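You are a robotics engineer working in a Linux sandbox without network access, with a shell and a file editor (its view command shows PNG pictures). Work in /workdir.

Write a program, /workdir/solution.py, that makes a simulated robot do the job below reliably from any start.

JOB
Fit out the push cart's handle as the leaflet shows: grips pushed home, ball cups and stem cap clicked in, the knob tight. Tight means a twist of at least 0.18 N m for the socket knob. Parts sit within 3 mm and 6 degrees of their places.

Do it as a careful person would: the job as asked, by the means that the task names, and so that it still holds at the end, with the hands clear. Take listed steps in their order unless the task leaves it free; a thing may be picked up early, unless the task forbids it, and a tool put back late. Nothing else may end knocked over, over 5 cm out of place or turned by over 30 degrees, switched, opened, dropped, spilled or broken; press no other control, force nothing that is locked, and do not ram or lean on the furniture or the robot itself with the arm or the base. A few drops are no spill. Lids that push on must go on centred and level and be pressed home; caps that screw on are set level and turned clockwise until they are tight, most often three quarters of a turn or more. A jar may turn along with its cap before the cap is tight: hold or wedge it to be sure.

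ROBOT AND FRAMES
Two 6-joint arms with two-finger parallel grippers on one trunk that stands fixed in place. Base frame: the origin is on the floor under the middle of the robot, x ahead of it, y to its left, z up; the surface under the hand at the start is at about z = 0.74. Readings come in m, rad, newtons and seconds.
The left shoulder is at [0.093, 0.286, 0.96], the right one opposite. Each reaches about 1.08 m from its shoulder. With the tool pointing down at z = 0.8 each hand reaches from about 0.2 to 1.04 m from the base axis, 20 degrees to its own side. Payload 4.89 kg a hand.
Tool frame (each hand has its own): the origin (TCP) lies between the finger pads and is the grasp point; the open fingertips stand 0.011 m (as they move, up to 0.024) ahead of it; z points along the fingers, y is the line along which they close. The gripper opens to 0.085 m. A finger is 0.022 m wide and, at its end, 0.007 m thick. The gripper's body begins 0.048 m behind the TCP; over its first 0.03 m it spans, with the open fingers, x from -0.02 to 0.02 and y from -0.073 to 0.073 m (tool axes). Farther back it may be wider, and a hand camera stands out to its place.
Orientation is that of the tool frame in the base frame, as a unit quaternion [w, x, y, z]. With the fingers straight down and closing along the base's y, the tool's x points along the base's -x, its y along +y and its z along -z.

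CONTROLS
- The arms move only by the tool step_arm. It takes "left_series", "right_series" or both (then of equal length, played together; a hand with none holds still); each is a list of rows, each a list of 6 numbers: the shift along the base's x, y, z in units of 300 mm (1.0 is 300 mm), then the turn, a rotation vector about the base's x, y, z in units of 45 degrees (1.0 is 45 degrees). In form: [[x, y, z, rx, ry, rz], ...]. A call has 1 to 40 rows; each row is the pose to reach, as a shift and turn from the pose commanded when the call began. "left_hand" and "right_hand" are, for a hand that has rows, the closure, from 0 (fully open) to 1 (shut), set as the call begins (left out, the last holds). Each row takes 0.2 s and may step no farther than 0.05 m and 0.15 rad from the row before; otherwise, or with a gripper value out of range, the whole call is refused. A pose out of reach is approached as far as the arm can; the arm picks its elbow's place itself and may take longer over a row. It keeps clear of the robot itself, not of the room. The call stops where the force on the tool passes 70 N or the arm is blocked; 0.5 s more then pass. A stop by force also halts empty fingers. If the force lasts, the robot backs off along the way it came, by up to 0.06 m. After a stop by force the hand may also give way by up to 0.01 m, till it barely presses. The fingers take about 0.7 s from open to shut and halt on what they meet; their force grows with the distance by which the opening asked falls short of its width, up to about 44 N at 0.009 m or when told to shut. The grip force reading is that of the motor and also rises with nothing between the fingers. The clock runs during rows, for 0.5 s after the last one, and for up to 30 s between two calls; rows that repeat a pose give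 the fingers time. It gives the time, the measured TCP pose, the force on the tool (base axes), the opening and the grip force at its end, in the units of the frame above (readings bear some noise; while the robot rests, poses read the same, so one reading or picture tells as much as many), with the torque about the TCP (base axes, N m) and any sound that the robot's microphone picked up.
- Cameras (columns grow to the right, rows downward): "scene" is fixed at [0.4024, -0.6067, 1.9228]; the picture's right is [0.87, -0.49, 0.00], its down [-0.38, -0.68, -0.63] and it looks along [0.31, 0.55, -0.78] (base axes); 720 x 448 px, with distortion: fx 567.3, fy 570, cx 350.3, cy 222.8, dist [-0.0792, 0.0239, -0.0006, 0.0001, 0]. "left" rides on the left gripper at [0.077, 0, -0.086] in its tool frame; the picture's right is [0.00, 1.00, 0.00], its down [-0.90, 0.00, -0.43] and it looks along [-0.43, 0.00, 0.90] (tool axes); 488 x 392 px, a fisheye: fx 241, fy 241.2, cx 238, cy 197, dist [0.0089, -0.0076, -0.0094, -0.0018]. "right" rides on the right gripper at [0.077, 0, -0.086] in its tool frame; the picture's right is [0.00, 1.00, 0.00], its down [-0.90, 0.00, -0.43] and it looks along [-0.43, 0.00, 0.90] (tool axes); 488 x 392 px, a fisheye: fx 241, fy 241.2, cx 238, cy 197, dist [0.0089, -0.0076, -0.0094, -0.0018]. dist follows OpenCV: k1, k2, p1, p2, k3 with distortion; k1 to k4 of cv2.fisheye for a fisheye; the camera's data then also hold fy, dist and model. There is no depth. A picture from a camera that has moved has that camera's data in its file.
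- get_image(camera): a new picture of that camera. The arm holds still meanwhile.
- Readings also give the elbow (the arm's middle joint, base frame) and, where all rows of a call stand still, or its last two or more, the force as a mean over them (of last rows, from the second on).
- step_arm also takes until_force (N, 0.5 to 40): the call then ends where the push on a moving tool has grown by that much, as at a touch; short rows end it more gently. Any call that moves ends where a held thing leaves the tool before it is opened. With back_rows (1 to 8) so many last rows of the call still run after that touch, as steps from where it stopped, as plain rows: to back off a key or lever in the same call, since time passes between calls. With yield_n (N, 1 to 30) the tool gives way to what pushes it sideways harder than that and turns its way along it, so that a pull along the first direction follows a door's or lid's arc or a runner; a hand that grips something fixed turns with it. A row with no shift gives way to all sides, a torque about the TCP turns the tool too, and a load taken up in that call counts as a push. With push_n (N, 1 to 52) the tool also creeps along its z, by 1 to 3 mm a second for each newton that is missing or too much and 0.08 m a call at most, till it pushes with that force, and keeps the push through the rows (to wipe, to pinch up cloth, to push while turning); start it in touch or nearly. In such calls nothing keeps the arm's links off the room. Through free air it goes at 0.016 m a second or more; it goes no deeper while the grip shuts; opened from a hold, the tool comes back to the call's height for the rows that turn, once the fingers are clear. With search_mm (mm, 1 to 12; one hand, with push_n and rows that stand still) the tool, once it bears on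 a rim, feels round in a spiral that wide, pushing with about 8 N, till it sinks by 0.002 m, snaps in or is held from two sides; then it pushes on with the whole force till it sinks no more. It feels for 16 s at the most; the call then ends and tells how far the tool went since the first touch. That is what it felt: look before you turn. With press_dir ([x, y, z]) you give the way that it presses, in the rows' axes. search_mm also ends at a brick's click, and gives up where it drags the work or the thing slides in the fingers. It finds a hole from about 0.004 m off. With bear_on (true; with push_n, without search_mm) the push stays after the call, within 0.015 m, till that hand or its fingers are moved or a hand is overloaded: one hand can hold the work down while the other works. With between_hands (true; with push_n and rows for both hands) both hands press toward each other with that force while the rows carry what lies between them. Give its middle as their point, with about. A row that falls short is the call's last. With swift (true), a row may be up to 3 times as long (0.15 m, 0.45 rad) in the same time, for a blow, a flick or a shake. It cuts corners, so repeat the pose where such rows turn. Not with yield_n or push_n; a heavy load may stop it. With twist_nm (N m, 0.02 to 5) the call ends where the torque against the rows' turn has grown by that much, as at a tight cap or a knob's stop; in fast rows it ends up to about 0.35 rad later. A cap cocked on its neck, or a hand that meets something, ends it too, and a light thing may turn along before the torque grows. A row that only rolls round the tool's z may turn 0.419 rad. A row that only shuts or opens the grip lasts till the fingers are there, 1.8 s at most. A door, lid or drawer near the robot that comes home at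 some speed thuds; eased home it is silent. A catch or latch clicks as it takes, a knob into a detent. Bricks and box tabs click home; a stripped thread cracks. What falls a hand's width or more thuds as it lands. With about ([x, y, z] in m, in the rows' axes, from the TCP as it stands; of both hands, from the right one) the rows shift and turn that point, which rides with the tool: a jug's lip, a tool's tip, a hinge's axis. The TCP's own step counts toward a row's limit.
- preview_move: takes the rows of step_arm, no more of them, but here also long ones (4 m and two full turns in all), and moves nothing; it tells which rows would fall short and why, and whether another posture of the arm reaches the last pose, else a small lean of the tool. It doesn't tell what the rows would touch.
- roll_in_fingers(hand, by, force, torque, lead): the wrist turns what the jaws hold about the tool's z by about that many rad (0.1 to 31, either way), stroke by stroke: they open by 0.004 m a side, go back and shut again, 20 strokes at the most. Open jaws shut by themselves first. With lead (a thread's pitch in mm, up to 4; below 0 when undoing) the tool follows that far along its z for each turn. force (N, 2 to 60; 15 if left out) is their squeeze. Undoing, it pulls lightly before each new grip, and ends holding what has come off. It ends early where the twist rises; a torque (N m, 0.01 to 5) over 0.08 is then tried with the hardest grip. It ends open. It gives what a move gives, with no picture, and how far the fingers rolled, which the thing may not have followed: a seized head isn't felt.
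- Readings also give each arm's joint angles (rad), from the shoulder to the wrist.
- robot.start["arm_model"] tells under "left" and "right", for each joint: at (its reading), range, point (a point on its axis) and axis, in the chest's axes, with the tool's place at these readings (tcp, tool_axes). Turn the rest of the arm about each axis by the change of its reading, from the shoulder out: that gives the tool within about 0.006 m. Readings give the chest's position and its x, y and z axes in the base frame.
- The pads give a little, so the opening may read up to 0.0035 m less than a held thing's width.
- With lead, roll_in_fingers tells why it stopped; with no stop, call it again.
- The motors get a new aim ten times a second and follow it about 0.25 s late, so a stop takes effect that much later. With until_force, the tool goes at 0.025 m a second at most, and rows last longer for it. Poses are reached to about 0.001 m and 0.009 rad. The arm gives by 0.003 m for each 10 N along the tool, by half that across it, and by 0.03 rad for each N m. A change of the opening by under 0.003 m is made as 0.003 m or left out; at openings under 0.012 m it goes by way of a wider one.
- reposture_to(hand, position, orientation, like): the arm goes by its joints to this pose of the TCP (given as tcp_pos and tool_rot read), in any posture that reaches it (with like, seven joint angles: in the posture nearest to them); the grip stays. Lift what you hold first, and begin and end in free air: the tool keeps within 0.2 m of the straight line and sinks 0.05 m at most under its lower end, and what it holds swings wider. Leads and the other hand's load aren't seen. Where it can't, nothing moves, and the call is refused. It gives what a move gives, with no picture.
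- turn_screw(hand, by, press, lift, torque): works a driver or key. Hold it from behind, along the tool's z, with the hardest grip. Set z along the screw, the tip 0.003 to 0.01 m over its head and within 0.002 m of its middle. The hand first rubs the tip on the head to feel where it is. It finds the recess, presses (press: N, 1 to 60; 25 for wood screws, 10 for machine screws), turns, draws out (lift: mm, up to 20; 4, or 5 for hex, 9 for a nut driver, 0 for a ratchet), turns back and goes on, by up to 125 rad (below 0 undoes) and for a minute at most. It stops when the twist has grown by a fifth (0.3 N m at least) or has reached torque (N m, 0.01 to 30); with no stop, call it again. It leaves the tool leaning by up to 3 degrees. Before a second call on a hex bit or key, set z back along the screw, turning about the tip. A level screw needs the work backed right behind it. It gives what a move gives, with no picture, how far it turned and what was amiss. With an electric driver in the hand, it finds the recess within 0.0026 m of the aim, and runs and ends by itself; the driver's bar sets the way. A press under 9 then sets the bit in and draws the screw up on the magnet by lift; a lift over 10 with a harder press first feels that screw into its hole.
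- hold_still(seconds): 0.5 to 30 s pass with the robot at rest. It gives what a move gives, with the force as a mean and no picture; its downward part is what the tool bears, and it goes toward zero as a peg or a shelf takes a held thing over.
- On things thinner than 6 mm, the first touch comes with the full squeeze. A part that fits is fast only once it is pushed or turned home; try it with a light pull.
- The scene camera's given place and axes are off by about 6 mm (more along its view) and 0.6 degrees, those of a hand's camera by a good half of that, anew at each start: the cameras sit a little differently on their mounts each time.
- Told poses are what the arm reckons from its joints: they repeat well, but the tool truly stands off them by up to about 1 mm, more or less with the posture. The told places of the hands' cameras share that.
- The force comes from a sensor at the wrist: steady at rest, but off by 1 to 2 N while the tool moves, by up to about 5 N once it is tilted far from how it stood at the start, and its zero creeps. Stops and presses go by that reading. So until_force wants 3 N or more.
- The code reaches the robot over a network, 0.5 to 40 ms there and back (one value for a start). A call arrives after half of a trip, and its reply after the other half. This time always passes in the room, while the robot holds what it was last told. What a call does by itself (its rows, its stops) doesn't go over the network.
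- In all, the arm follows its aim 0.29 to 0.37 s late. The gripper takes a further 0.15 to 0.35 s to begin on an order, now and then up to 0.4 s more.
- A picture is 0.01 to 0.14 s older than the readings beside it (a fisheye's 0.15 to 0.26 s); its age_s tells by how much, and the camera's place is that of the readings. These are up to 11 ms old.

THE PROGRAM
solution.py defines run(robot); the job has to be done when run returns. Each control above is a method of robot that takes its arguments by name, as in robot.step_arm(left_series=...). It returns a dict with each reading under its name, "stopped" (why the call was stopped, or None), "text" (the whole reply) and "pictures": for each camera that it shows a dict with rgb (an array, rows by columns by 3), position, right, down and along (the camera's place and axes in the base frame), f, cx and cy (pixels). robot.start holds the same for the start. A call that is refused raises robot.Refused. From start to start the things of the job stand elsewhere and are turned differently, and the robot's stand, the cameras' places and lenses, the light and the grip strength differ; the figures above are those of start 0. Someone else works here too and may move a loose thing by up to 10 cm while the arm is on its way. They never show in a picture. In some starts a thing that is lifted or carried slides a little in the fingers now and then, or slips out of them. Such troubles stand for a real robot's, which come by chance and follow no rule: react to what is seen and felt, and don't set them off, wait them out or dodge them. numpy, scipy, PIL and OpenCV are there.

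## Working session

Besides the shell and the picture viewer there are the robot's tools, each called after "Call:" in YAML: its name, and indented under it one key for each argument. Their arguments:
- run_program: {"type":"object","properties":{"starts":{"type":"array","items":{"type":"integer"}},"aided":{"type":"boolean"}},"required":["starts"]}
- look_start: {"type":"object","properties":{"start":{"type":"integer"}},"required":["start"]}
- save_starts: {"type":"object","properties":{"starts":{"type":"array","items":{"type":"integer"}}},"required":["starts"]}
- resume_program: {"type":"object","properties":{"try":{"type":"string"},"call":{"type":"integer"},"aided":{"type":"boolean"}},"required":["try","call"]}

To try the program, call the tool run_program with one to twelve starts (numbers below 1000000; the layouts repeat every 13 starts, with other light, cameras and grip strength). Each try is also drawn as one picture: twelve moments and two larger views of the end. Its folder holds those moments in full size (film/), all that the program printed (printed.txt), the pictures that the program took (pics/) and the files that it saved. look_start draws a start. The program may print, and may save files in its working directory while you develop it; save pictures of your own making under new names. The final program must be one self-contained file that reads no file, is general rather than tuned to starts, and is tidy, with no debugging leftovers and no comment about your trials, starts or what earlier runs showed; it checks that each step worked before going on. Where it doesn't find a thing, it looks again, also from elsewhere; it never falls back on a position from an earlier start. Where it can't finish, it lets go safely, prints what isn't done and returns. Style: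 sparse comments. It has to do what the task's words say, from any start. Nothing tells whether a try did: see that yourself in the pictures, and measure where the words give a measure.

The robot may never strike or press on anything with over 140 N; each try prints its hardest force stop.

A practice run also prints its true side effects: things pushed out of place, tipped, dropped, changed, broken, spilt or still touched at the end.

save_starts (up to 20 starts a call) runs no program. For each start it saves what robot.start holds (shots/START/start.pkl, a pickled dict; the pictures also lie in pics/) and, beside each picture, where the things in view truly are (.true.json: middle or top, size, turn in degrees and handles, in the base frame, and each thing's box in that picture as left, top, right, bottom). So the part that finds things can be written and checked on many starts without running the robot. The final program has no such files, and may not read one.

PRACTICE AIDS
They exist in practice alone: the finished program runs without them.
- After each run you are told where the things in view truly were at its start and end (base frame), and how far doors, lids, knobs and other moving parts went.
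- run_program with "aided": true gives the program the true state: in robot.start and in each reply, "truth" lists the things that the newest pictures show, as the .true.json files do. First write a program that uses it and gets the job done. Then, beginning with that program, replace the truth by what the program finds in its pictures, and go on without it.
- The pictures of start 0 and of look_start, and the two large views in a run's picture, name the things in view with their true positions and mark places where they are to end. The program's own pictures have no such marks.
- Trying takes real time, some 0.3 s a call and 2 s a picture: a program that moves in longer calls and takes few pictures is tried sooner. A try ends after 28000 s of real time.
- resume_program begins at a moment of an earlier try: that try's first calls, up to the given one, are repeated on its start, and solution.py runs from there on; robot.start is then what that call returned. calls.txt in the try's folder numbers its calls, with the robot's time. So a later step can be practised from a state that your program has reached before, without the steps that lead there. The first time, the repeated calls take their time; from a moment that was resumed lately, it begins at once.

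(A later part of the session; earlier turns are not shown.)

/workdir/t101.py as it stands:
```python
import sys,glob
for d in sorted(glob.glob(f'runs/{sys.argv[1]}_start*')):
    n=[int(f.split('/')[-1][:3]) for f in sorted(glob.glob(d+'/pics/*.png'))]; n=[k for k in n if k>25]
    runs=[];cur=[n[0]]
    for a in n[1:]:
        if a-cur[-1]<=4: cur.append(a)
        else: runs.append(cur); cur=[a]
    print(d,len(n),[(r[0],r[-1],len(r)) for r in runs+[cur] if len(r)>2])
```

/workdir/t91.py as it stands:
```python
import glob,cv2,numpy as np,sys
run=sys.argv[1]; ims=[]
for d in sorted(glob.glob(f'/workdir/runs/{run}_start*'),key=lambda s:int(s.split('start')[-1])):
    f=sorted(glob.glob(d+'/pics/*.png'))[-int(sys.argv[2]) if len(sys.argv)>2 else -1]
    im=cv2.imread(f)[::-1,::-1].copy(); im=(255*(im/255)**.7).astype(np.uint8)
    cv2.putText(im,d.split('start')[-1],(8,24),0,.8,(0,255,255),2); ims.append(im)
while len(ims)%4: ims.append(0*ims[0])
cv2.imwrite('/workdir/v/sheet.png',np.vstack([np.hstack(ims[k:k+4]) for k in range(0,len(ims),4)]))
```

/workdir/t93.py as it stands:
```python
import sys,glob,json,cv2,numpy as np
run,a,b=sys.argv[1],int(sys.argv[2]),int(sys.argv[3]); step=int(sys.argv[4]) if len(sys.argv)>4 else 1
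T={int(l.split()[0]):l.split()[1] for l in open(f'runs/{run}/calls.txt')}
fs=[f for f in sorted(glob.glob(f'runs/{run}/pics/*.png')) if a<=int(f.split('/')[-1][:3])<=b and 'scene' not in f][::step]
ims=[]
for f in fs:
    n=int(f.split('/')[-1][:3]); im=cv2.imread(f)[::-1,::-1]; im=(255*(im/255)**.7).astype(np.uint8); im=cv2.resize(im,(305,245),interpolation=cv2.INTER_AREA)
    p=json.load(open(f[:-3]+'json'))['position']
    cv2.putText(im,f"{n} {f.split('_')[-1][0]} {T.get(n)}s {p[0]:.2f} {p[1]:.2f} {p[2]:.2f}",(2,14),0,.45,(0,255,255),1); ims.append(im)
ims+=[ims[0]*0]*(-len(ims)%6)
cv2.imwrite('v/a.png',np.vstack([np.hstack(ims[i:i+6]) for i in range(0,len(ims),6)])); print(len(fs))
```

View /workdir/v/a.png

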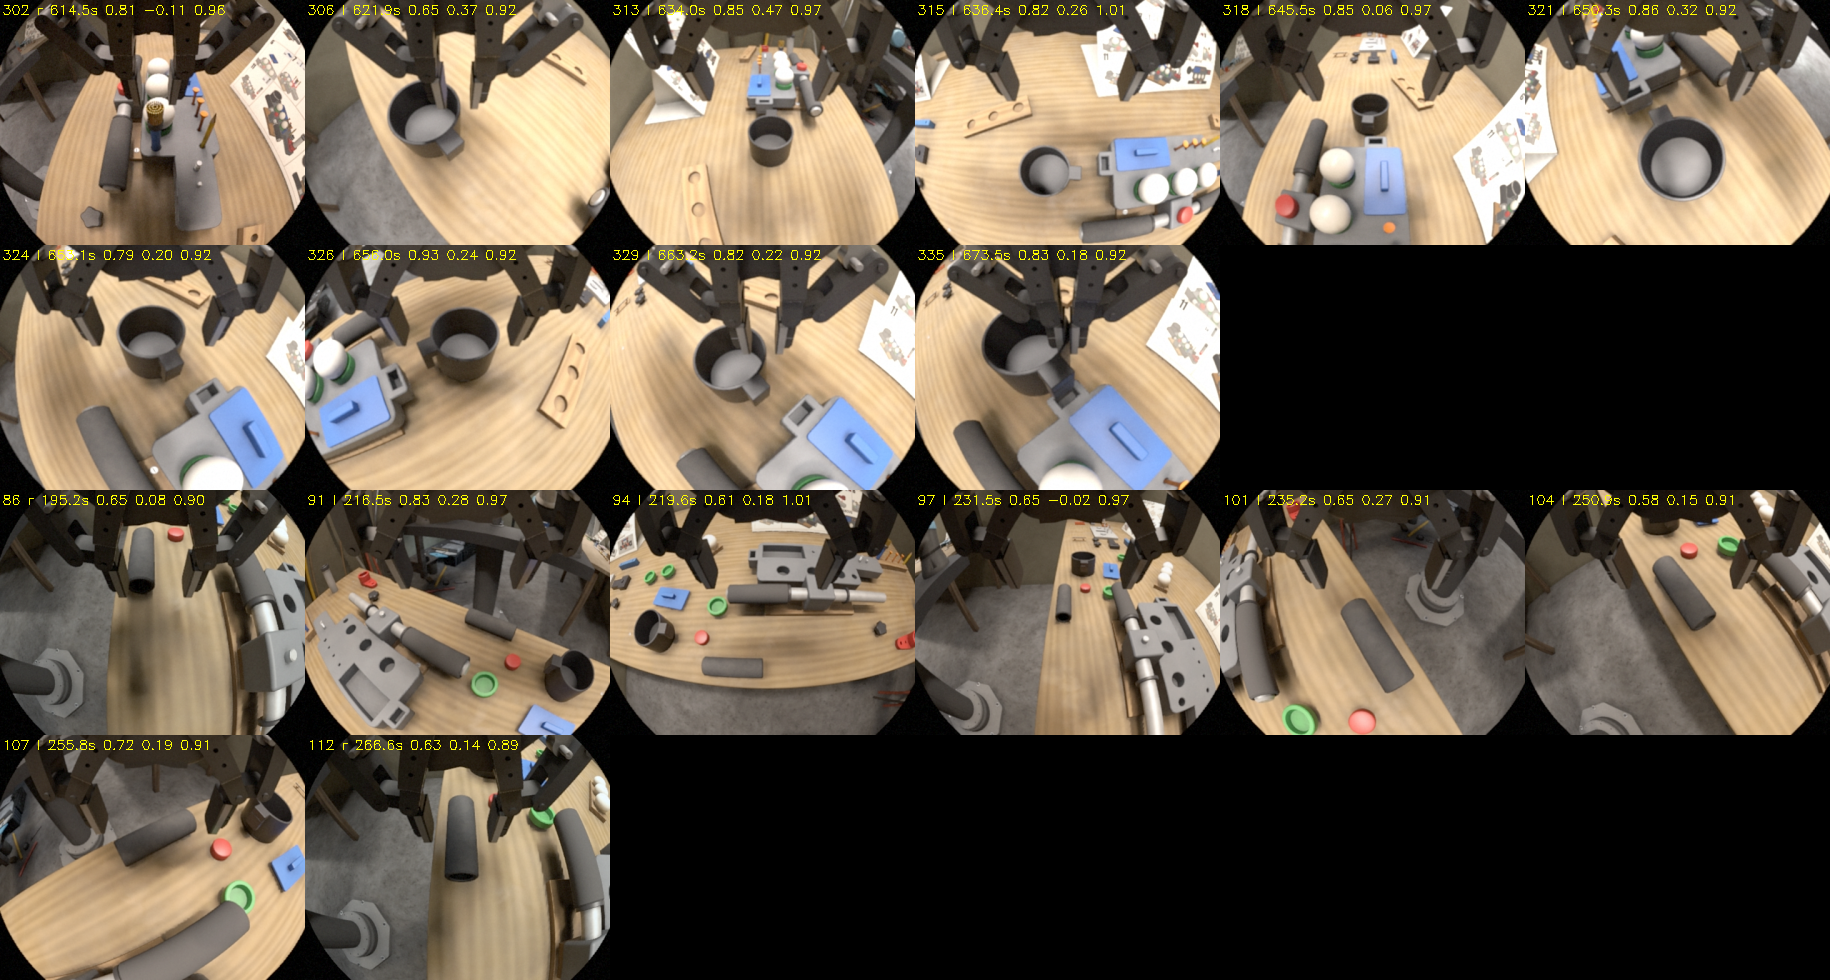

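```bash
cd /workdir
cmp solution.py old/final_044.py
```

```text
(no output)
```

Call:
run_program:
  starts: [2001,2002,2003,2004,2005,2006,2007,2008,2009,2010,2011,2012]

```text
start 2001: the program ran to its end; ended at 927 s after 456 calls; force stops 0; side effects: none; picture: runs/045_start2001/film.png
truly, at the start (base frame, m): foam grip middle [0.679, 0.166, 0.756], turned -111.0 degrees; foam grip middle [0.705, 0.0, 0.756], turned -80.0 degrees; golf ball middle [0.95, 0.485, 0.77], turned -94.0 degrees; golf ball middle [0.946, 0.427, 0.77], turned -94.0 degrees; golf ball middle [0.942, 0.369, 0.77], turned -94.0 degrees; golf tee middle [0.921, -0.119, 0.772], turned -81.0 degrees; golf tee middle [0.926, -0.155, 0.772], turned -81.0 degrees; score pencil middle [0.93, -0.19, 0.789], turned -81.0 degrees; club brush middle [0.907, -0.042, 0.793], turned -81.0 degrees; console lid middle [0.717, 0.46, 0.752], turned -90.0 degrees; drink holder middle [0.749, 0.322, 0.768], turned -86.0 degrees; umbrella socket middle [0.834, -0.244, 0.758], turned -99.0 degrees; umbrella tube middle [0.734, -0.269, 0.795], turned -121.0 degrees; stem cap middle [0.673, 0.325, 0.747], turned -77.0 degrees; ball cup middle [0.8, 0.543, 0.751], turned -57.0 degrees; ball cup middle [0.86, 0.474, 0.751], turned -69.0 degrees
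truly, at the end (base frame, m): foam grip middle [0.753, 0.196, 0.791], turned 90.0 degrees; foam grip middle [0.753, -0.016, 0.791], turned -90.0 degrees; golf ball middle [0.809, 0.09, 0.817], turned -154.0 degrees; golf ball middle [0.809, 0.03, 0.817], turned 176.0 degrees; golf ball middle [0.809, 0.15, 0.817], turned -139.0 degrees; golf tee middle [0.87, 0.078, 0.795], turned -112.0 degrees; golf tee middle [0.869, 0.051, 0.795], turned 23.0 degrees; golf tee middle [0.87, 0.023, 0.795], turned 24.0 degrees; score pencil middle [0.87, -0.006, 0.812], turned -65.0 degrees; club brush middle [0.805, -0.006, 0.816], turned 14.0 degrees; console lid middle [0.866, 0.145, 0.795], turned 90.0 degrees; drink holder middle [0.855, 0.251, 0.77], turned -90.0 degrees; umbrella socket middle [0.855, -0.071, 0.808], turned -89.0 degrees; umbrella tube middle [0.855, -0.094, 0.857], turned -106.0 degrees; stem cap middle [0.755, 0.09, 0.817], turned -90.0 degrees; ball cup middle [0.809, 0.03, 0.791], turned -88.0 degrees
The handle is fitted out.

start 2002: the program ran to its end; ended at 987 s after 500 calls; force stops 0; side effects: none; picture: runs/045_start2002/film.png
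truly, at the start (base frame, m): foam grip middle [0.72, 0.267, 0.756], turned -89.0 degrees; foam grip middle [0.665, 0.103, 0.756], turned -57.0 degrees; golf ball middle [0.942, 0.435, 0.77], turned -86.0 degrees; golf ball middle [0.946, 0.377, 0.77], turned -86.0 degrees; golf ball middle [0.95, 0.319, 0.77], turned -86.0 degrees; golf tee middle [0.938, -0.14, 0.772], turned -65.0 degrees; golf tee middle [0.954, -0.172, 0.772], turned -65.0 degrees; golf tee middle [0.969, -0.205, 0.772], turned -65.0 degrees; score pencil middle [0.982, -0.237, 0.789], turned -65.0 degrees; club brush middle [0.919, -0.102, 0.793], turned -65.0 degrees; console lid middle [0.772, 0.462, 0.752], turned -93.0 degrees; drink holder middle [0.67, 0.393, 0.768], turned -78.0 degrees; umbrella socket middle [0.838, -0.156, 0.758], turned -116.0 degrees; umbrella tube middle [0.746, -0.277, 0.795], turned -98.0 degrees; stem cap middle [0.658, 0.238, 0.747], turned -56.0 degrees; ball cup middle [0.908, 0.513, 0.751], turned -106.0 degrees
truly, at the end (base frame, m): foam grip middle [0.753, 0.196, 0.791], turned -90.0 degrees; foam grip middle [0.753, -0.016, 0.791], turned 90.0 degrees; golf ball middle [0.809, 0.09, 0.817], turned -131.0 degrees; golf ball middle [0.809, 0.03, 0.817], turned -87.0 degrees; golf ball middle [0.809, 0.15, 0.817], turned -131.0 degrees; golf tee middle [0.869, 0.078, 0.795], turned -132.0 degrees; golf tee middle [0.869, 0.049, 0.795], turned 25.0 degrees; golf tee middle [0.87, 0.022, 0.795], turned 25.0 degrees; score pencil middle [0.869, -0.006, 0.812], turned -50.0 degrees; club brush middle [0.805, -0.007, 0.816], turned 15.0 degrees; console lid middle [0.866, 0.145, 0.795], turned 90.0 degrees; drink holder middle [0.855, 0.251, 0.77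], turned -90.0 degrees; umbrella socket middle [0.855, -0.07, 0.808], turned -88.0 degrees; umbrella tube middle [0.856, -0.094, 0.857], turned -82.0 degrees; stem cap middle [0.755, 0.09, 0.817], turned -120.0 degrees; ball cup middle [0.809, 0.03, 0.791], turned -136.0 degrees
The handle is fitted out.

start 2003: the program ran to its end; ended at 937 s after 470 calls; force stops 0; side effects: none; picture: runs/045_start2003/film.png
truly, at the start (base frame, m): foam grip middle [0.685, 0.16, 0.756], turned -99.0 degrees; foam grip middle [0.664, -0.038, 0.756], turned -60.0 degrees; golf ball middle [0.92, 0.521, 0.77], turned -89.0 degrees; golf ball middle [0.921, 0.463, 0.77], turned -89.0 degrees; golf ball middle [0.922, 0.405, 0.77], turned -89.0 degrees; golf tee middle [0.984, -0.223, 0.772], turned -114.0 degrees; golf tee middle [0.969, -0.256, 0.772], turned -114.0 degrees; golf tee middle [0.954, -0.289, 0.772], turned -114.0 degrees; score pencil middle [0.939, -0.321, 0.789], turned -114.0 degrees; club brush middle [1.0, -0.184, 0.793], turned -114.0 degrees; console lid middle [0.772, 0.395, 0.752], turned -89.0 degrees; drink holder middle [0.657, 0.427, 0.768], turned -89.0 degrees; umbrella socket middle [0.86, -0.166, 0.758], turned -111.0 degrees; umbrella tube middle [0.774, -0.138, 0.795], turned -87.0 degrees; stem cap middle [0.657, 0.261, 0.747], turned -83.0 degrees; ball cup middle [0.77, 0.492, 0.751], turned -54.0 degrees
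truly, at the end (base frame, m): foam grip middle [0.753, 0.196, 0.791], turned 90.0 degrees; foam grip middle [0.753, -0.016, 0.791], turned 90.0 degrees; golf ball middle [0.809, 0.09, 0.817], turned -148.0 degrees; golf ball middle [0.809, 0.03, 0.817], turned -178.0 degrees; golf ball middle [0.809, 0.15, 0.817], turned -149.0 degrees; golf tee middle [0.869, 0.077, 0.795], turned -115.0 degrees; golf tee middle [0.869, 0.051, 0.795], turned -69.0 degrees; golf tee middle [0.869, 0.023, 0.795], turned 20.0 degrees; score pencil middle [0.869, -0.006, 0.812], turned -99.0 degrees; club brush middle [0.805, -0.006, 0.816], turned -55.0 degrees; console lid middle [0.866, 0.145, 0.795], turned 90.0 degrees; drink holder middle [0.855, 0.251, 0.77], turned -90.0 degrees; umbrella socket middle [0.855, -0.07, 0.808], turned -90.0 degrees; umbrella tube middle [0.855, -0.093, 0.857], turned -88.0 degrees; stem cap middle [0.755, 0.09, 0.817], turned -95.0 degrees; ball cup middle [0.809, 0.03, 0.791], turned -87.0 degrees
The handle is fitted out.

start 2004: the program ran to its end; ended at 959 s after 470 calls; force stops 0; side effects: none; picture: runs/045_start2004/film.png
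truly, at the start (base frame, m): foam grip middle [0.659, 0.149, 0.756], turned -90.0 degrees; foam grip middle [0.701, -0.045, 0.756], turned -68.0 degrees; golf ball middle [1.005, 0.506, 0.77], turned -124.0 degrees; golf ball middle [0.972, 0.459, 0.77], turned -124.0 degrees; golf ball middle [0.939, 0.411, 0.77], turned -124.0 degrees; golf tee middle [0.913, -0.153, 0.772], turned -87.0 degrees; golf tee middle [0.915, -0.189, 0.772], turned -87.0 degrees; golf tee middle [0.916, -0.225, 0.772], turned -87.0 degrees; score pencil middle [0.917, -0.261, 0.789], turned -87.0 degrees; club brush middle [0.909, -0.111, 0.793], turned -87.0 degrees; console lid middle [0.709, 0.476, 0.752], turned -74.0 degrees; drink holder middle [0.756, 0.323, 0.768], turned -65.0 degrees; umbrella socket middle [0.824, -0.211, 0.758], turned -75.0 degrees; umbrella tube middle [0.734, -0.228, 0.795], turned -70.0 degrees; stem cap middle [0.718, 0.22, 0.747], turned -65.0 degrees; ball cup middle [0.803, 0.51, 0.751], turned -120.0 degrees
truly, at the end (base frame, m): foam grip middle [0.753, 0.196, 0.791], turned 90.0 degrees; foam grip middle [0.753, -0.016, 0.791], turned 90.0 degrees; golf ball middle [0.809, 0.09, 0.817], turned -154.0 degrees; golf ball middle [0.809, 0.03, 0.817], turned 173.0 degrees; golf ball middle [0.809, 0.15, 0.817], turned 177.0 degrees; golf tee middle [0.87, 0.078, 0.795], turned -102.0 degrees; golf tee middle [0.869, 0.049, 0.795], turned 17.0 degrees; golf tee middle [0.869, 0.021, 0.795], turned 57.0 degrees; score pencil middle [0.869, -0.006, 0.812], turned -54.0 degrees; club brush middle [0.805, -0.006, 0.816], turned -14.0 degrees; console lid middle [0.866, 0.144, 0.795], turned 89.0 degrees; drink holder middle [0.855, 0.251, 0.77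], turned -90.0 degrees; umbrella socket middle [0.856, -0.07, 0.808], turned -88.0 degrees; umbrella tube middle [0.856, -0.094, 0.857], turned -55.0 degrees; stem cap middle [0.755, 0.09, 0.817], turned -91.0 degrees; ball cup middle [0.809, 0.03, 0.791], turned -150.0 degrees
The handle is fitted out.

start 2005: the program ran to its end; ended at 973 s after 478 calls; force stops 0; side effects: none; picture: runs/045_start2005/film.png
truly, at the start (base frame, m): foam grip middle [0.669, 0.115, 0.756], turned -87.0 degrees; foam grip middle [0.646, -0.015, 0.756], turned -102.0 degrees; golf ball middle [0.99, 0.457, 0.77], turned -63.0 degrees; golf ball middle [1.016, 0.405, 0.77], turned -63.0 degrees; golf ball middle [1.043, 0.354, 0.77], turned -63.0 degrees; golf tee middle [0.919, -0.135, 0.772], turned -96.0 degrees; golf tee middle [0.916, -0.17, 0.772], turned -96.0 degrees; golf tee middle [0.912, -0.206, 0.772], turned -96.0 degrees; score pencil middle [0.907, -0.241, 0.789], turned -96.0 degrees; club brush middle [0.922, -0.092, 0.793], turned -96.0 degrees; console lid middle [0.778, 0.43, 0.752], turned -89.0 degrees; drink holder middle [0.671, 0.421, 0.768], turned -105.0 degrees; umbrella socket middle [0.75, -0.198, 0.758], turned -109.0 degrees; umbrella tube middle [0.637, -0.245, 0.795], turned -93.0 degrees; stem cap middle [0.667, 0.202, 0.747], turned -99.0 degrees; ball cup middle [0.854, 0.522, 0.751], turned -105.0 degrees
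truly, at the end (base frame, m): foam grip middle [0.753, 0.196, 0.791], turned 90.0 degrees; foam grip middle [0.753, -0.016, 0.791], turned -90.0 degrees; golf ball middle [0.809, 0.09, 0.817], turned -48.0 degrees; golf ball middle [0.809, 0.03, 0.817], turned -78.0 degrees; golf ball middle [0.809, 0.15, 0.817], turned -107.0 degrees; golf tee middle [0.869, 0.078, 0.795], turned -132.0 degrees; golf tee middle [0.87, 0.05, 0.795], turned -66.0 degrees; golf tee middle [0.869, 0.021, 0.795], turned 24.0 degrees; score pencil middle [0.869, -0.006, 0.812], turned -81.0 degrees; club brush middle [0.805, -0.006, 0.816], turned -20.0 degrees; console lid middle [0.866, 0.145, 0.795], turned 90.0 degrees; drink holder middle [0.855, 0.251, 0.77], turned -90.0 degrees; umbrella socket middle [0.856, -0.071, 0.808], turned -88.0 degrees; umbrella tube middle [0.856, -0.094, 0.857], turned -77.0 degrees; stem cap middle [0.755, 0.09, 0.817], turned -98.0 degrees; ball cup middle [0.809, 0.03, 0.791], turned -150.0 degrees
The handle is fitted out.

start 2006: the program ran to its end; ended at 941 s after 478 calls; force stops 0; side effects: none; picture: runs/045_start2006/film.png
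truly, at the start (base frame, m): foam grip middle [0.69, 0.152, 0.756], turned -102.0 degrees; foam grip middle [0.678, 0.016, 0.756], turned -70.0 degrees; golf ball middle [0.964, 0.406, 0.77], turned -93.0 degrees; golf ball middle [0.961, 0.348, 0.77], turned -93.0 degrees; golf ball middle [0.957, 0.29, 0.77], turned -93.0 degrees; golf tee middle [0.93, -0.172, 0.772], turned -104.0 degrees; golf tee middle [0.921, -0.207, 0.772], turned -104.0 degrees; golf tee middle [0.913, -0.242, 0.772], turned -104.0 degrees; score pencil middle [0.903, -0.276, 0.789], turned -104.0 degrees; club brush middle [0.938, -0.13, 0.793], turned -104.0 degrees; console lid middle [0.775, 0.419, 0.752], turned -92.0 degrees; drink holder middle [0.68, 0.426, 0.768], turned -92.0 degrees; umbrella socket middle [0.805, -0.16, 0.758], turned -80.0 degrees; umbrella tube middle [0.75, -0.261, 0.795], turned -61.0 degrees; stem cap middle [0.735, 0.309, 0.747], turned -73.0 degrees; ball cup middle [0.759, 0.532, 0.751], turned -92.0 degrees
truly, at the end (base frame, m): foam grip middle [0.753, -0.016, 0.791], turned -90.0 degrees; foam grip middle [0.753, 0.196, 0.791], turned -90.0 degrees; golf ball middle [0.809, 0.09, 0.817], turned -152.0 degrees; golf ball middle [0.809, 0.03, 0.817], turned 177.0 degrees; golf ball middle [0.809, 0.15, 0.817], turned -138.0 degrees; golf tee middle [0.87, 0.078, 0.795], turned -103.0 degrees; golf tee middle [0.869, 0.051, 0.795], turned -74.0 degrees; golf tee middle [0.87, 0.022, 0.795], turned -66.0 degrees; score pencil middle [0.869, -0.007, 0.812], turned -95.0 degrees; club brush middle [0.805, -0.007, 0.816], turned -43.0 degrees; console lid middle [0.866, 0.145, 0.795], turned 90.0 degrees; drink holder middle [0.855, 0.251, 0.77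], turned -90.0 degrees; umbrella socket middle [0.855, -0.071, 0.808], turned -90.0 degrees; umbrella tube middle [0.855, -0.095, 0.857], turned -45.0 degrees; stem cap middle [0.755, 0.09, 0.817], turned -30.0 degrees; ball cup middle [0.809, 0.03, 0.791], turned -122.0 degrees
The handle is fitted out.

start 2007: the program ran to its end; ended at 942 s after 470 calls; force stops 0; side effects: none; picture: runs/045_start2007/film.png
truly, at the start (base frame, m): foam grip middle [0.79, 0.268, 0.756], turned -81.0 degrees; foam grip middle [0.663, 0.036, 0.756], turned -119.0 degrees; golf ball middle [0.915, 0.417, 0.77], turned -90.0 degrees; golf ball middle [0.915, 0.359, 0.77], turned -90.0 degrees; golf ball middle [0.915, 0.301, 0.77], turned -90.0 degrees; golf tee middle [0.988, -0.104, 0.772], turned -118.0 degrees; golf tee middle [0.971, -0.136, 0.772], turned -118.0 degrees; golf tee middle [0.954, -0.167, 0.772], turned -118.0 degrees; score pencil middle [0.936, -0.198, 0.789], turned -118.0 degrees; club brush middle [1.007, -0.066, 0.793], turned -118.0 degrees; console lid middle [0.773, 0.442, 0.752], turned -99.0 degrees; drink holder middle [0.677, 0.441, 0.768], turned -104.0 degrees; umbrella socket middle [0.848, -0.191, 0.758], turned -73.0 degrees; umbrella tube middle [0.7, -0.279, 0.795], turned -84.0 degrees; stem cap middle [0.705, 0.303, 0.747], turned -123.0 degrees; ball cup middle [0.87, 0.492, 0.751], turned -61.0 degrees
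truly, at the end (base frame, m): foam grip middle [0.753, 0.196, 0.791], turned -90.0 degrees; foam grip middle [0.753, -0.016, 0.791], turned -90.0 degrees; golf ball middle [0.809, 0.09, 0.817], turned -149.0 degrees; golf ball middle [0.809, 0.03, 0.817], turned -180.0 degrees; golf ball middle [0.809, 0.15, 0.817], turned -135.0 degrees; golf tee middle [0.868, 0.077, 0.795], turned -120.0 degrees; golf tee middle [0.869, 0.049, 0.795], turned -75.0 degrees; golf tee middle [0.87, 0.022, 0.795], turned -87.0 degrees; score pencil middle [0.869, -0.006, 0.812], turned -97.0 degrees; club brush middle [0.805, -0.007, 0.816], turned -72.0 degrees; console lid middle [0.866, 0.145, 0.795], turned 90.0 degrees; drink holder middle [0.856, 0.251, 0.77], turned -90.0 degrees; umbrella socket middle [0.855, -0.07, 0.808], turned -90.0 degrees; umbrella tube middle [0.854, -0.094, 0.857], turned -69.0 degrees; stem cap middle [0.755, 0.09, 0.817], turned -139.0 degrees; ball cup middle [0.809, 0.03, 0.791], turned -90.0 degrees
The handle is fitted out.

start 2008: the program ran to its end; ended at 880 s after 445 calls; force stops 0; side effects: none; picture: runs/045_start2008/film.png
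truly, at the start (base frame, m): foam grip middle [0.68, 0.146, 0.756], turned -105.0 degrees; foam grip middle [0.686, -0.011, 0.756], turned -103.0 degrees; golf ball middle [0.934, 0.48, 0.77], turned -70.0 degrees; golf ball middle [0.953, 0.425, 0.77], turned -70.0 degrees; golf ball middle [0.973, 0.37, 0.77], turned -70.0 degrees; golf tee middle [0.938, -0.192, 0.772], turned -97.0 degrees; golf tee middle [0.934, -0.228, 0.772], turned -97.0 degrees; golf tee middle [0.929, -0.264, 0.772], turned -97.0 degrees; score pencil middle [0.924, -0.299, 0.789], turned -97.0 degrees; club brush middle [0.942, -0.15, 0.793], turned -97.0 degrees; console lid middle [0.774, 0.444, 0.752], turned -101.0 degrees; drink holder middle [0.671, 0.444, 0.768], turned -89.0 degrees; umbrella socket middle [0.861, -0.228, 0.758], turned -90.0 degrees; umbrella tube middle [0.746, -0.197, 0.795], turned -127.0 degrees; stem cap middle [0.707, 0.24, 0.747], turned -91.0 degrees; ball cup middle [0.854, 0.509, 0.751], turned -106.0 degrees
truly, at the end (base frame, m): foam grip middle [0.753, 0.196, 0.791], turned 90.0 degrees; foam grip middle [0.753, -0.016, 0.791], turned -90.0 degrees; golf ball middle [0.809, 0.09, 0.817], turned -55.0 degrees; golf ball middle [0.809, 0.03, 0.817], turned -85.0 degrees; golf ball middle [0.809, 0.15, 0.817], turned -116.0 degrees; golf tee middle [0.87, 0.078, 0.795], turned -113.0 degrees; golf tee middle [0.87, 0.049, 0.795], turned -68.0 degrees; golf tee middle [0.869, 0.021, 0.795], turned 22.0 degrees; score pencil middle [0.869, -0.006, 0.812], turned -82.0 degrees; club brush middle [0.805, -0.007, 0.816], turned -21.0 degrees; console lid middle [0.866, 0.144, 0.795], turned 90.0 degrees; drink holder middle [0.855, 0.251, 0.77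], turned -90.0 degrees; umbrella socket middle [0.855, -0.07, 0.808], turned -90.0 degrees; umbrella tube middle [0.854, -0.094, 0.857], turned -112.0 degrees; stem cap middle [0.755, 0.09, 0.817], turned -106.0 degrees; ball cup middle [0.809, 0.03, 0.791], turned -136.0 degrees
The handle is fitted out.

start 2009: the program ran to its end; ended at 969 s after 476 calls; force stops 0; side effects: none; picture: runs/045_start2009/film.png
truly, at the start (base frame, m): foam grip middle [0.64, 0.141, 0.756], turned -83.0 degrees; foam grip middle [0.695, -0.06, 0.756], turned -81.0 degrees; golf ball middle [0.932, 0.476, 0.77], turned -98.0 degrees; golf ball middle [0.923, 0.419, 0.77], turned -98.0 degrees; golf ball middle [0.914, 0.362, 0.77], turned -98.0 degrees; golf tee middle [0.932, -0.126, 0.772], turned -92.0 degrees; golf tee middle [0.931, -0.162, 0.772], turned -92.0 degrees; golf tee middle [0.929, -0.198, 0.772], turned -92.0 degrees; score pencil middle [0.927, -0.233, 0.789], turned -92.0 degrees; club brush middle [0.932, -0.084, 0.793], turned -92.0 degrees; console lid middle [0.76, 0.489, 0.752], turned -84.0 degrees; drink holder middle [0.765, 0.34, 0.768], turned -84.0 degrees; umbrella socket middle [0.852, -0.15, 0.758], turned -93.0 degrees; umbrella tube middle [0.756, -0.159, 0.795], turned -87.0 degrees; stem cap middle [0.657, 0.267, 0.747], turned -75.0 degrees; ball cup middle [0.835, 0.502, 0.751], turned -98.0 degrees
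truly, at the end (base frame, m): foam grip middle [0.753, 0.196, 0.791], turned 90.0 degrees; foam grip middle [0.753, -0.016, 0.791], turned -90.0 degrees; golf ball middle [0.809, 0.09, 0.817], turned -146.0 degrees; golf ball middle [0.809, 0.03, 0.817], turned 171.0 degrees; golf ball middle [0.809, 0.15, 0.817], turned -143.0 degrees; golf tee middle [0.869, 0.078, 0.795], turned -107.0 degrees; golf tee middle [0.87, 0.05, 0.795], turned -79.0 degrees; golf tee middle [0.87, 0.023, 0.795], turned 27.0 degrees; score pencil middle [0.868, -0.007, 0.812], turned -70.0 degrees; club brush middle [0.805, -0.006, 0.816], turned -17.0 degrees; console lid middle [0.866, 0.145, 0.795], turned 90.0 degrees; drink holder middle [0.856, 0.251, 0.77], turned -90.0 degrees; umbrella socket middle [0.855, -0.07, 0.808], turned -90.0 degrees; umbrella tube middle [0.855, -0.094, 0.857], turned -88.0 degrees; stem cap middle [0.755, 0.09, 0.817], turned -90.0 degrees; ball cup middle [0.809, 0.03, 0.791], turned -127.0 degrees
The handle is fitted out.

start 2010: the program ran to its end; ended at 852 s after 442 calls; force stops 0; side effects: none; picture: runs/045_start2010/film.png
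truly, at the start (base frame, m): foam grip middle [0.797, 0.275, 0.756], turned -74.0 degrees; foam grip middle [0.681, 0.034, 0.756], turned -69.0 degrees; golf ball middle [0.911, 0.479, 0.77], turned -87.0 degrees; golf ball middle [0.915, 0.421, 0.77], turned -87.0 degrees; golf ball middle [0.918, 0.363, 0.77], turned -87.0 degrees; score pencil middle [0.937, -0.269, 0.789], turned -82.0 degrees; club brush middle [0.915, -0.121, 0.793], turned -82.0 degrees; console lid middle [0.781, 0.416, 0.752], turned -92.0 degrees; drink holder middle [0.673, 0.413, 0.768], turned -97.0 degrees; umbrella socket middle [0.821, -0.229, 0.758], turned -66.0 degrees; umbrella tube middle [0.694, -0.245, 0.795], turned -75.0 degrees; stem cap middle [0.689, 0.193, 0.747], turned -64.0 degrees; ball cup middle [0.807, 0.507, 0.751], turned -98.0 degrees; ball cup middle [0.848, 0.444, 0.751], turned -95.0 degrees; ball cup middle [0.869, 0.258, 0.751], turned -73.0 degrees; socket knob middle [0.798, -0.054, 0.751], turned -88.0 degrees
truly, at the end (base frame, m): foam grip middle [0.753, 0.196, 0.791], turned -90.0 degrees; foam grip middle [0.753, -0.016, 0.791], turned 90.0 degrees; golf ball middle [0.809, 0.09, 0.817], turned -132.0 degrees; golf ball middle [0.809, 0.03, 0.817], turned -179.0 degrees; golf ball middle [0.809, 0.15, 0.817], turned -131.0 degrees; golf tee middle [0.87, 0.078, 0.795], turned -96.0 degrees; golf tee middle [0.87, 0.049, 0.795], turned 39.0 degrees; golf tee middle [0.869, 0.021, 0.795], turned 22.0 degrees; score pencil middle [0.869, -0.006, 0.812], turned -67.0 degrees; club brush middle [0.805, -0.007, 0.816], turned -22.0 degrees; console lid middle [0.866, 0.145, 0.795], turned 90.0 degrees; drink holder middle [0.855, 0.251, 0.77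], turned -90.0 degrees; umbrella socket middle [0.854, -0.071, 0.808], turned -90.0 degrees; umbrella tube middle [0.855, -0.094, 0.857], turned -60.0 degrees; stem cap middle [0.755, 0.09, 0.817], turned -61.0 degrees; ball cup middle [0.809, 0.03, 0.791], turned -128.0 degrees
The handle is fitted out.

start 2011: the program ran to its end; ended at 1067 s after 510 calls; force stops 0; side effects: none; picture: runs/045_start2011/film.png
truly, at the start (base frame, m): foam grip middle [0.688, 0.171, 0.756], turned -97.0 degrees; foam grip middle [0.68, 0.021, 0.756], turned -64.0 degrees; golf ball middle [1.004, 0.427, 0.77], turned -127.0 degrees; golf ball middle [0.969, 0.38, 0.77], turned -127.0 degrees; golf ball middle [0.934, 0.334, 0.77], turned -127.0 degrees; golf tee middle [0.921, -0.202, 0.772], turned -87.0 degrees; golf tee middle [0.922, -0.238, 0.772], turned -87.0 degrees; golf tee middle [0.924, -0.274, 0.772], turned -87.0 degrees; score pencil middle [0.925, -0.309, 0.789], turned -87.0 degrees; club brush middle [0.917, -0.159, 0.793], turned -87.0 degrees; console lid middle [0.777, 0.407, 0.752], turned -100.0 degrees; drink holder middle [0.685, 0.402, 0.768], turned -90.0 degrees; umbrella socket middle [0.772, -0.133, 0.758], turned -73.0 degrees; umbrella tube middle [0.758, -0.295, 0.795], turned -112.0 degrees; stem cap middle [0.686, 0.304, 0.747], turned -60.0 degrees; ball cup middle [0.844, 0.507, 0.751], turned -83.0 degrees
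truly, at the end (base frame, m): foam grip middle [0.753, -0.016, 0.791], turned -90.0 degrees; foam grip middle [0.753, 0.196, 0.791], turned -90.0 degrees; golf ball middle [0.809, 0.09, 0.817], turned -157.0 degrees; golf ball middle [0.809, 0.03, 0.817], turned 173.0 degrees; golf ball middle [0.809, 0.15, 0.817], turned -172.0 degrees; golf tee middle [0.87, 0.078, 0.795], turned -102.0 degrees; golf tee middle [0.869, 0.051, 0.795], turned 18.0 degrees; golf tee middle [0.869, 0.023, 0.795], turned 33.0 degrees; score pencil middle [0.869, -0.006, 0.812], turned -54.0 degrees; club brush middle [0.804, -0.006, 0.816], turned -15.0 degrees; console lid middle [0.867, 0.145, 0.795], turned 90.0 degrees; drink holder middle [0.855, 0.251, 0.77], turned -90.0 degrees; umbrella socket middle [0.855, -0.071, 0.808], turned -90.0 degrees; umbrella tube middle [0.855, -0.094, 0.857], turned -97.0 degrees; stem cap middle [0.755, 0.09, 0.817], turned -120.0 degrees; ball cup middle [0.809, 0.03, 0.791], turned -143.0 degrees
The handle is fitted out.

start 2012: the program ran to its end; ended at 988 s after 496 calls; force stops 0; side effects: none; picture: runs/045_start2012/film.png
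truly, at the start (base frame, m): foam grip middle [0.694, 0.141, 0.756], turned -95.0 degrees; foam grip middle [0.674, -0.051, 0.756], turned -84.0 degrees; golf ball middle [1.001, 0.413, 0.77], turned -86.0 degrees; golf ball middle [1.006, 0.355, 0.77], turned -86.0 degrees; golf ball middle [1.01, 0.297, 0.77], turned -86.0 degrees; golf tee middle [0.945, -0.194, 0.772], turned -85.0 degrees; golf tee middle [0.948, -0.23, 0.772], turned -85.0 degrees; golf tee middle [0.952, -0.266, 0.772], turned -85.0 degrees; score pencil middle [0.954, -0.301, 0.789], turned -84.0 degrees; club brush middle [0.94, -0.152, 0.793], turned -84.0 degrees; console lid middle [0.729, 0.459, 0.752], turned -121.0 degrees; drink holder middle [0.738, 0.32, 0.768], turned -88.0 degrees; umbrella socket middle [0.846, -0.273, 0.758], turned -63.0 degrees; umbrella tube middle [0.758, -0.144, 0.795], turned -57.0 degrees; stem cap middle [0.655, 0.323, 0.747], turned -86.0 degrees; ball cup middle [0.928, 0.469, 0.751], turned -129.0 degrees
truly, at the end (base frame, m): foam grip middle [0.753, -0.016, 0.791], turned -90.0 degrees; foam grip middle [0.753, 0.196, 0.791], turned 90.0 degrees; golf ball middle [0.809, 0.09, 0.817], turned -55.0 degrees; golf ball middle [0.809, 0.03, 0.817], turned -86.0 degrees; golf ball middle [0.809, 0.15, 0.817], turned -131.0 degrees; golf tee middle [0.87, 0.077, 0.795], turned -99.0 degrees; golf tee middle [0.869, 0.049, 0.795], turned -71.0 degrees; golf tee middle [0.868, 0.021, 0.795], turned 19.0 degrees; score pencil middle [0.868, -0.007, 0.812], turned -69.0 degrees; club brush middle [0.805, -0.006, 0.816], turned -31.0 degrees; console lid middle [0.866, 0.145, 0.795], turned 90.0 degrees; drink holder middle [0.855, 0.251, 0.77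], turned -90.0 degrees; umbrella socket middle [0.854, -0.07, 0.808], turned -91.0 degrees; umbrella tube middle [0.854, -0.094, 0.857], turned -57.0 degrees; stem cap middle [0.755, 0.09, 0.817], turned -98.0 degrees; ball cup middle [0.809, 0.03, 0.791], turned -159.0 degrees
The handle is fitted out.
```

```bash
cd /workdir && python3 t91.py 045 2 && python3 t101.py 045
```

```text
runs/045_start2001 61 []
runs/045_start2002 80 [(52, 91, 14), (131, 156, 9)]
runs/045_start2003 66 [(318, 341, 9)]
runs/045_start2004 68 [(27, 52, 9), (190, 199, 5)]
runs/045_start2005 71 [(153, 171, 7), (215, 224, 5)]
runs/045_start2006 70 [(187, 197, 5), (326, 348, 9)]
runs/045_start2007 65 [(318, 339, 9)]
runs/045_start2008 60 [(250, 261, 5)]
runs/045_start2009 68 [(361, 382, 9)]
runs/045_start2010 59 []
runs/045_start2011 76 [(175, 195, 8), (229, 238, 5), (385, 398, 5)]
runs/045_start2012 69 [(204, 215, 5)]
```

View /workdir/v/sheet.png

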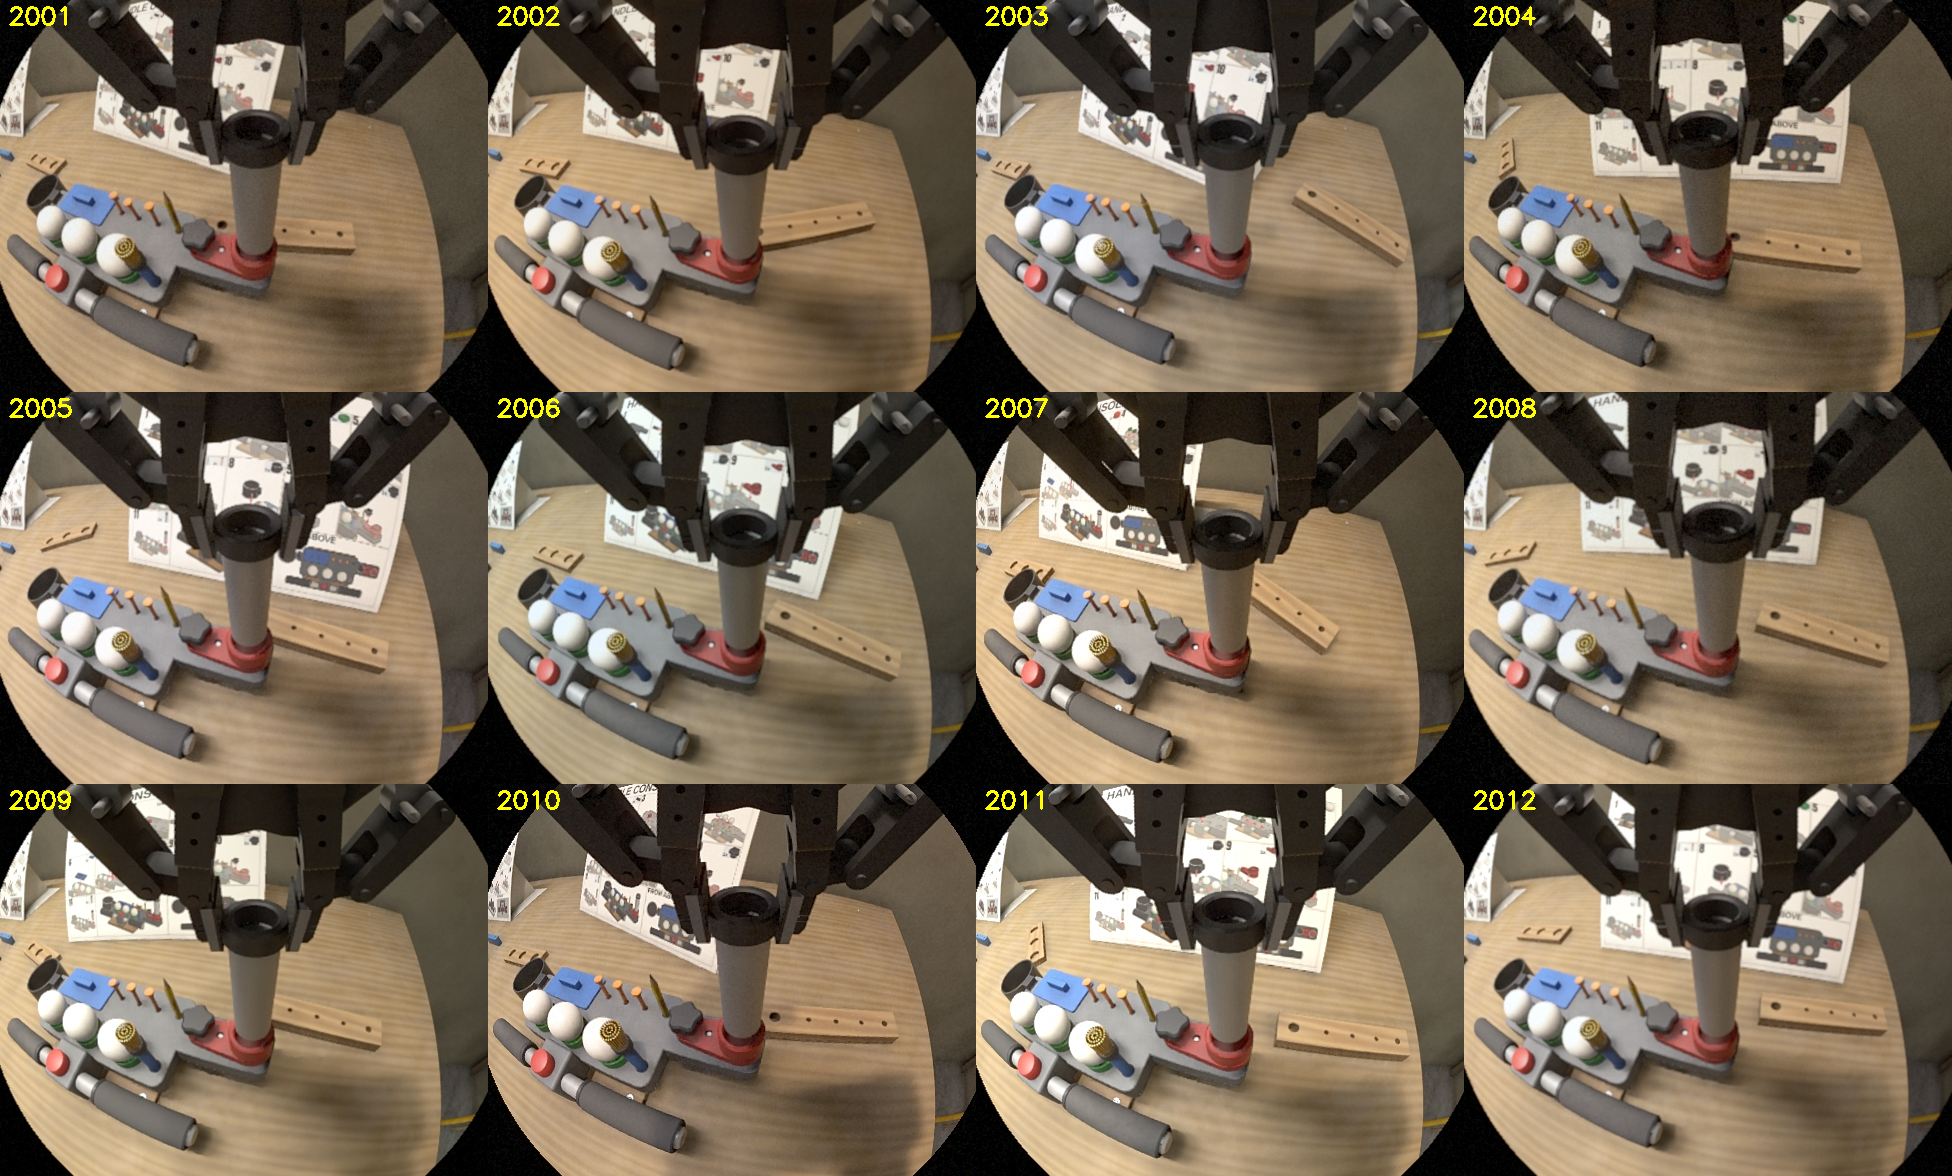

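```bash
cd /workdir && python3 t93.py 045_start2002 40 100 && cp v/a.png v/b.png && python3 t93.py 045_start2005 143 180 && cp v/a.png v/c.png && python3 t93.py 045_start2011 163 203 && python3 -c "
import cv2,numpy as np
im=np.vstack([cv2.imread('v/b.png'),cv2.imread('v/c.png'),cv2.imread('v/a.png')]); cv2.imwrite('v/a.png',cv2.resize(im,None,fx=.8,fy=.8,interpolation=cv2.INTER_AREA))"
```

```text
15
10
10
```

View /workdir/v/a.png

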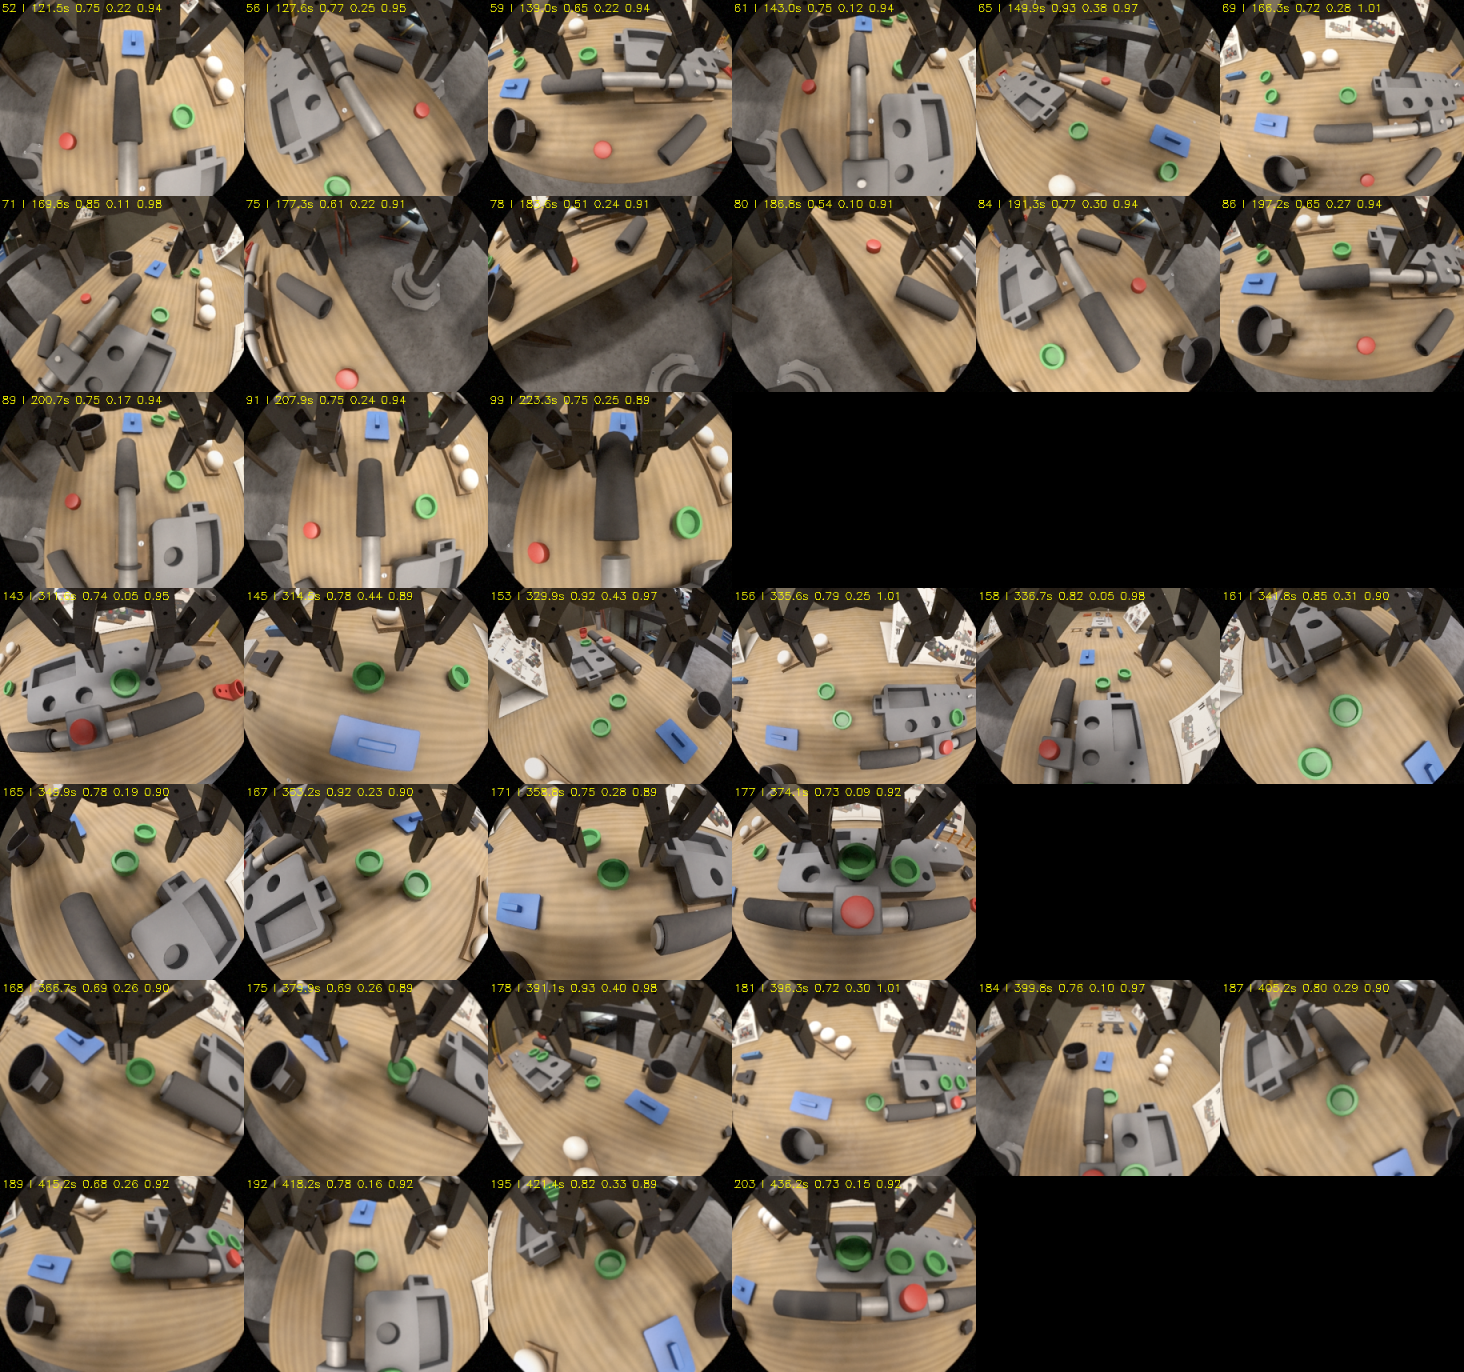

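```bash
cd /workdir
cmp solution.py old/final_044.py && head -19 solution.py
```

```text
"""Fits out the push cart's handle console, step by step as its leaflet shows."""
import itertools
from contextlib import suppress
from dataclasses import dataclass, field
from functools import cached_property, lru_cache, partial

import cv2
import numpy as np
from scipy.ndimage import gaussian_filter, gaussian_filter1d, map_coordinates, maximum_filter, minimum_filter
from scipy.optimize import least_squares
from scipy.spatial import ConvexHull
from scipy.spatial.transform import Rotation

MM = 0.001
DEG = np.pi / 180
UP = np.array([0.0, 0.0, 1.0])
inv = np.linalg.inv
norm = np.linalg.norm
```

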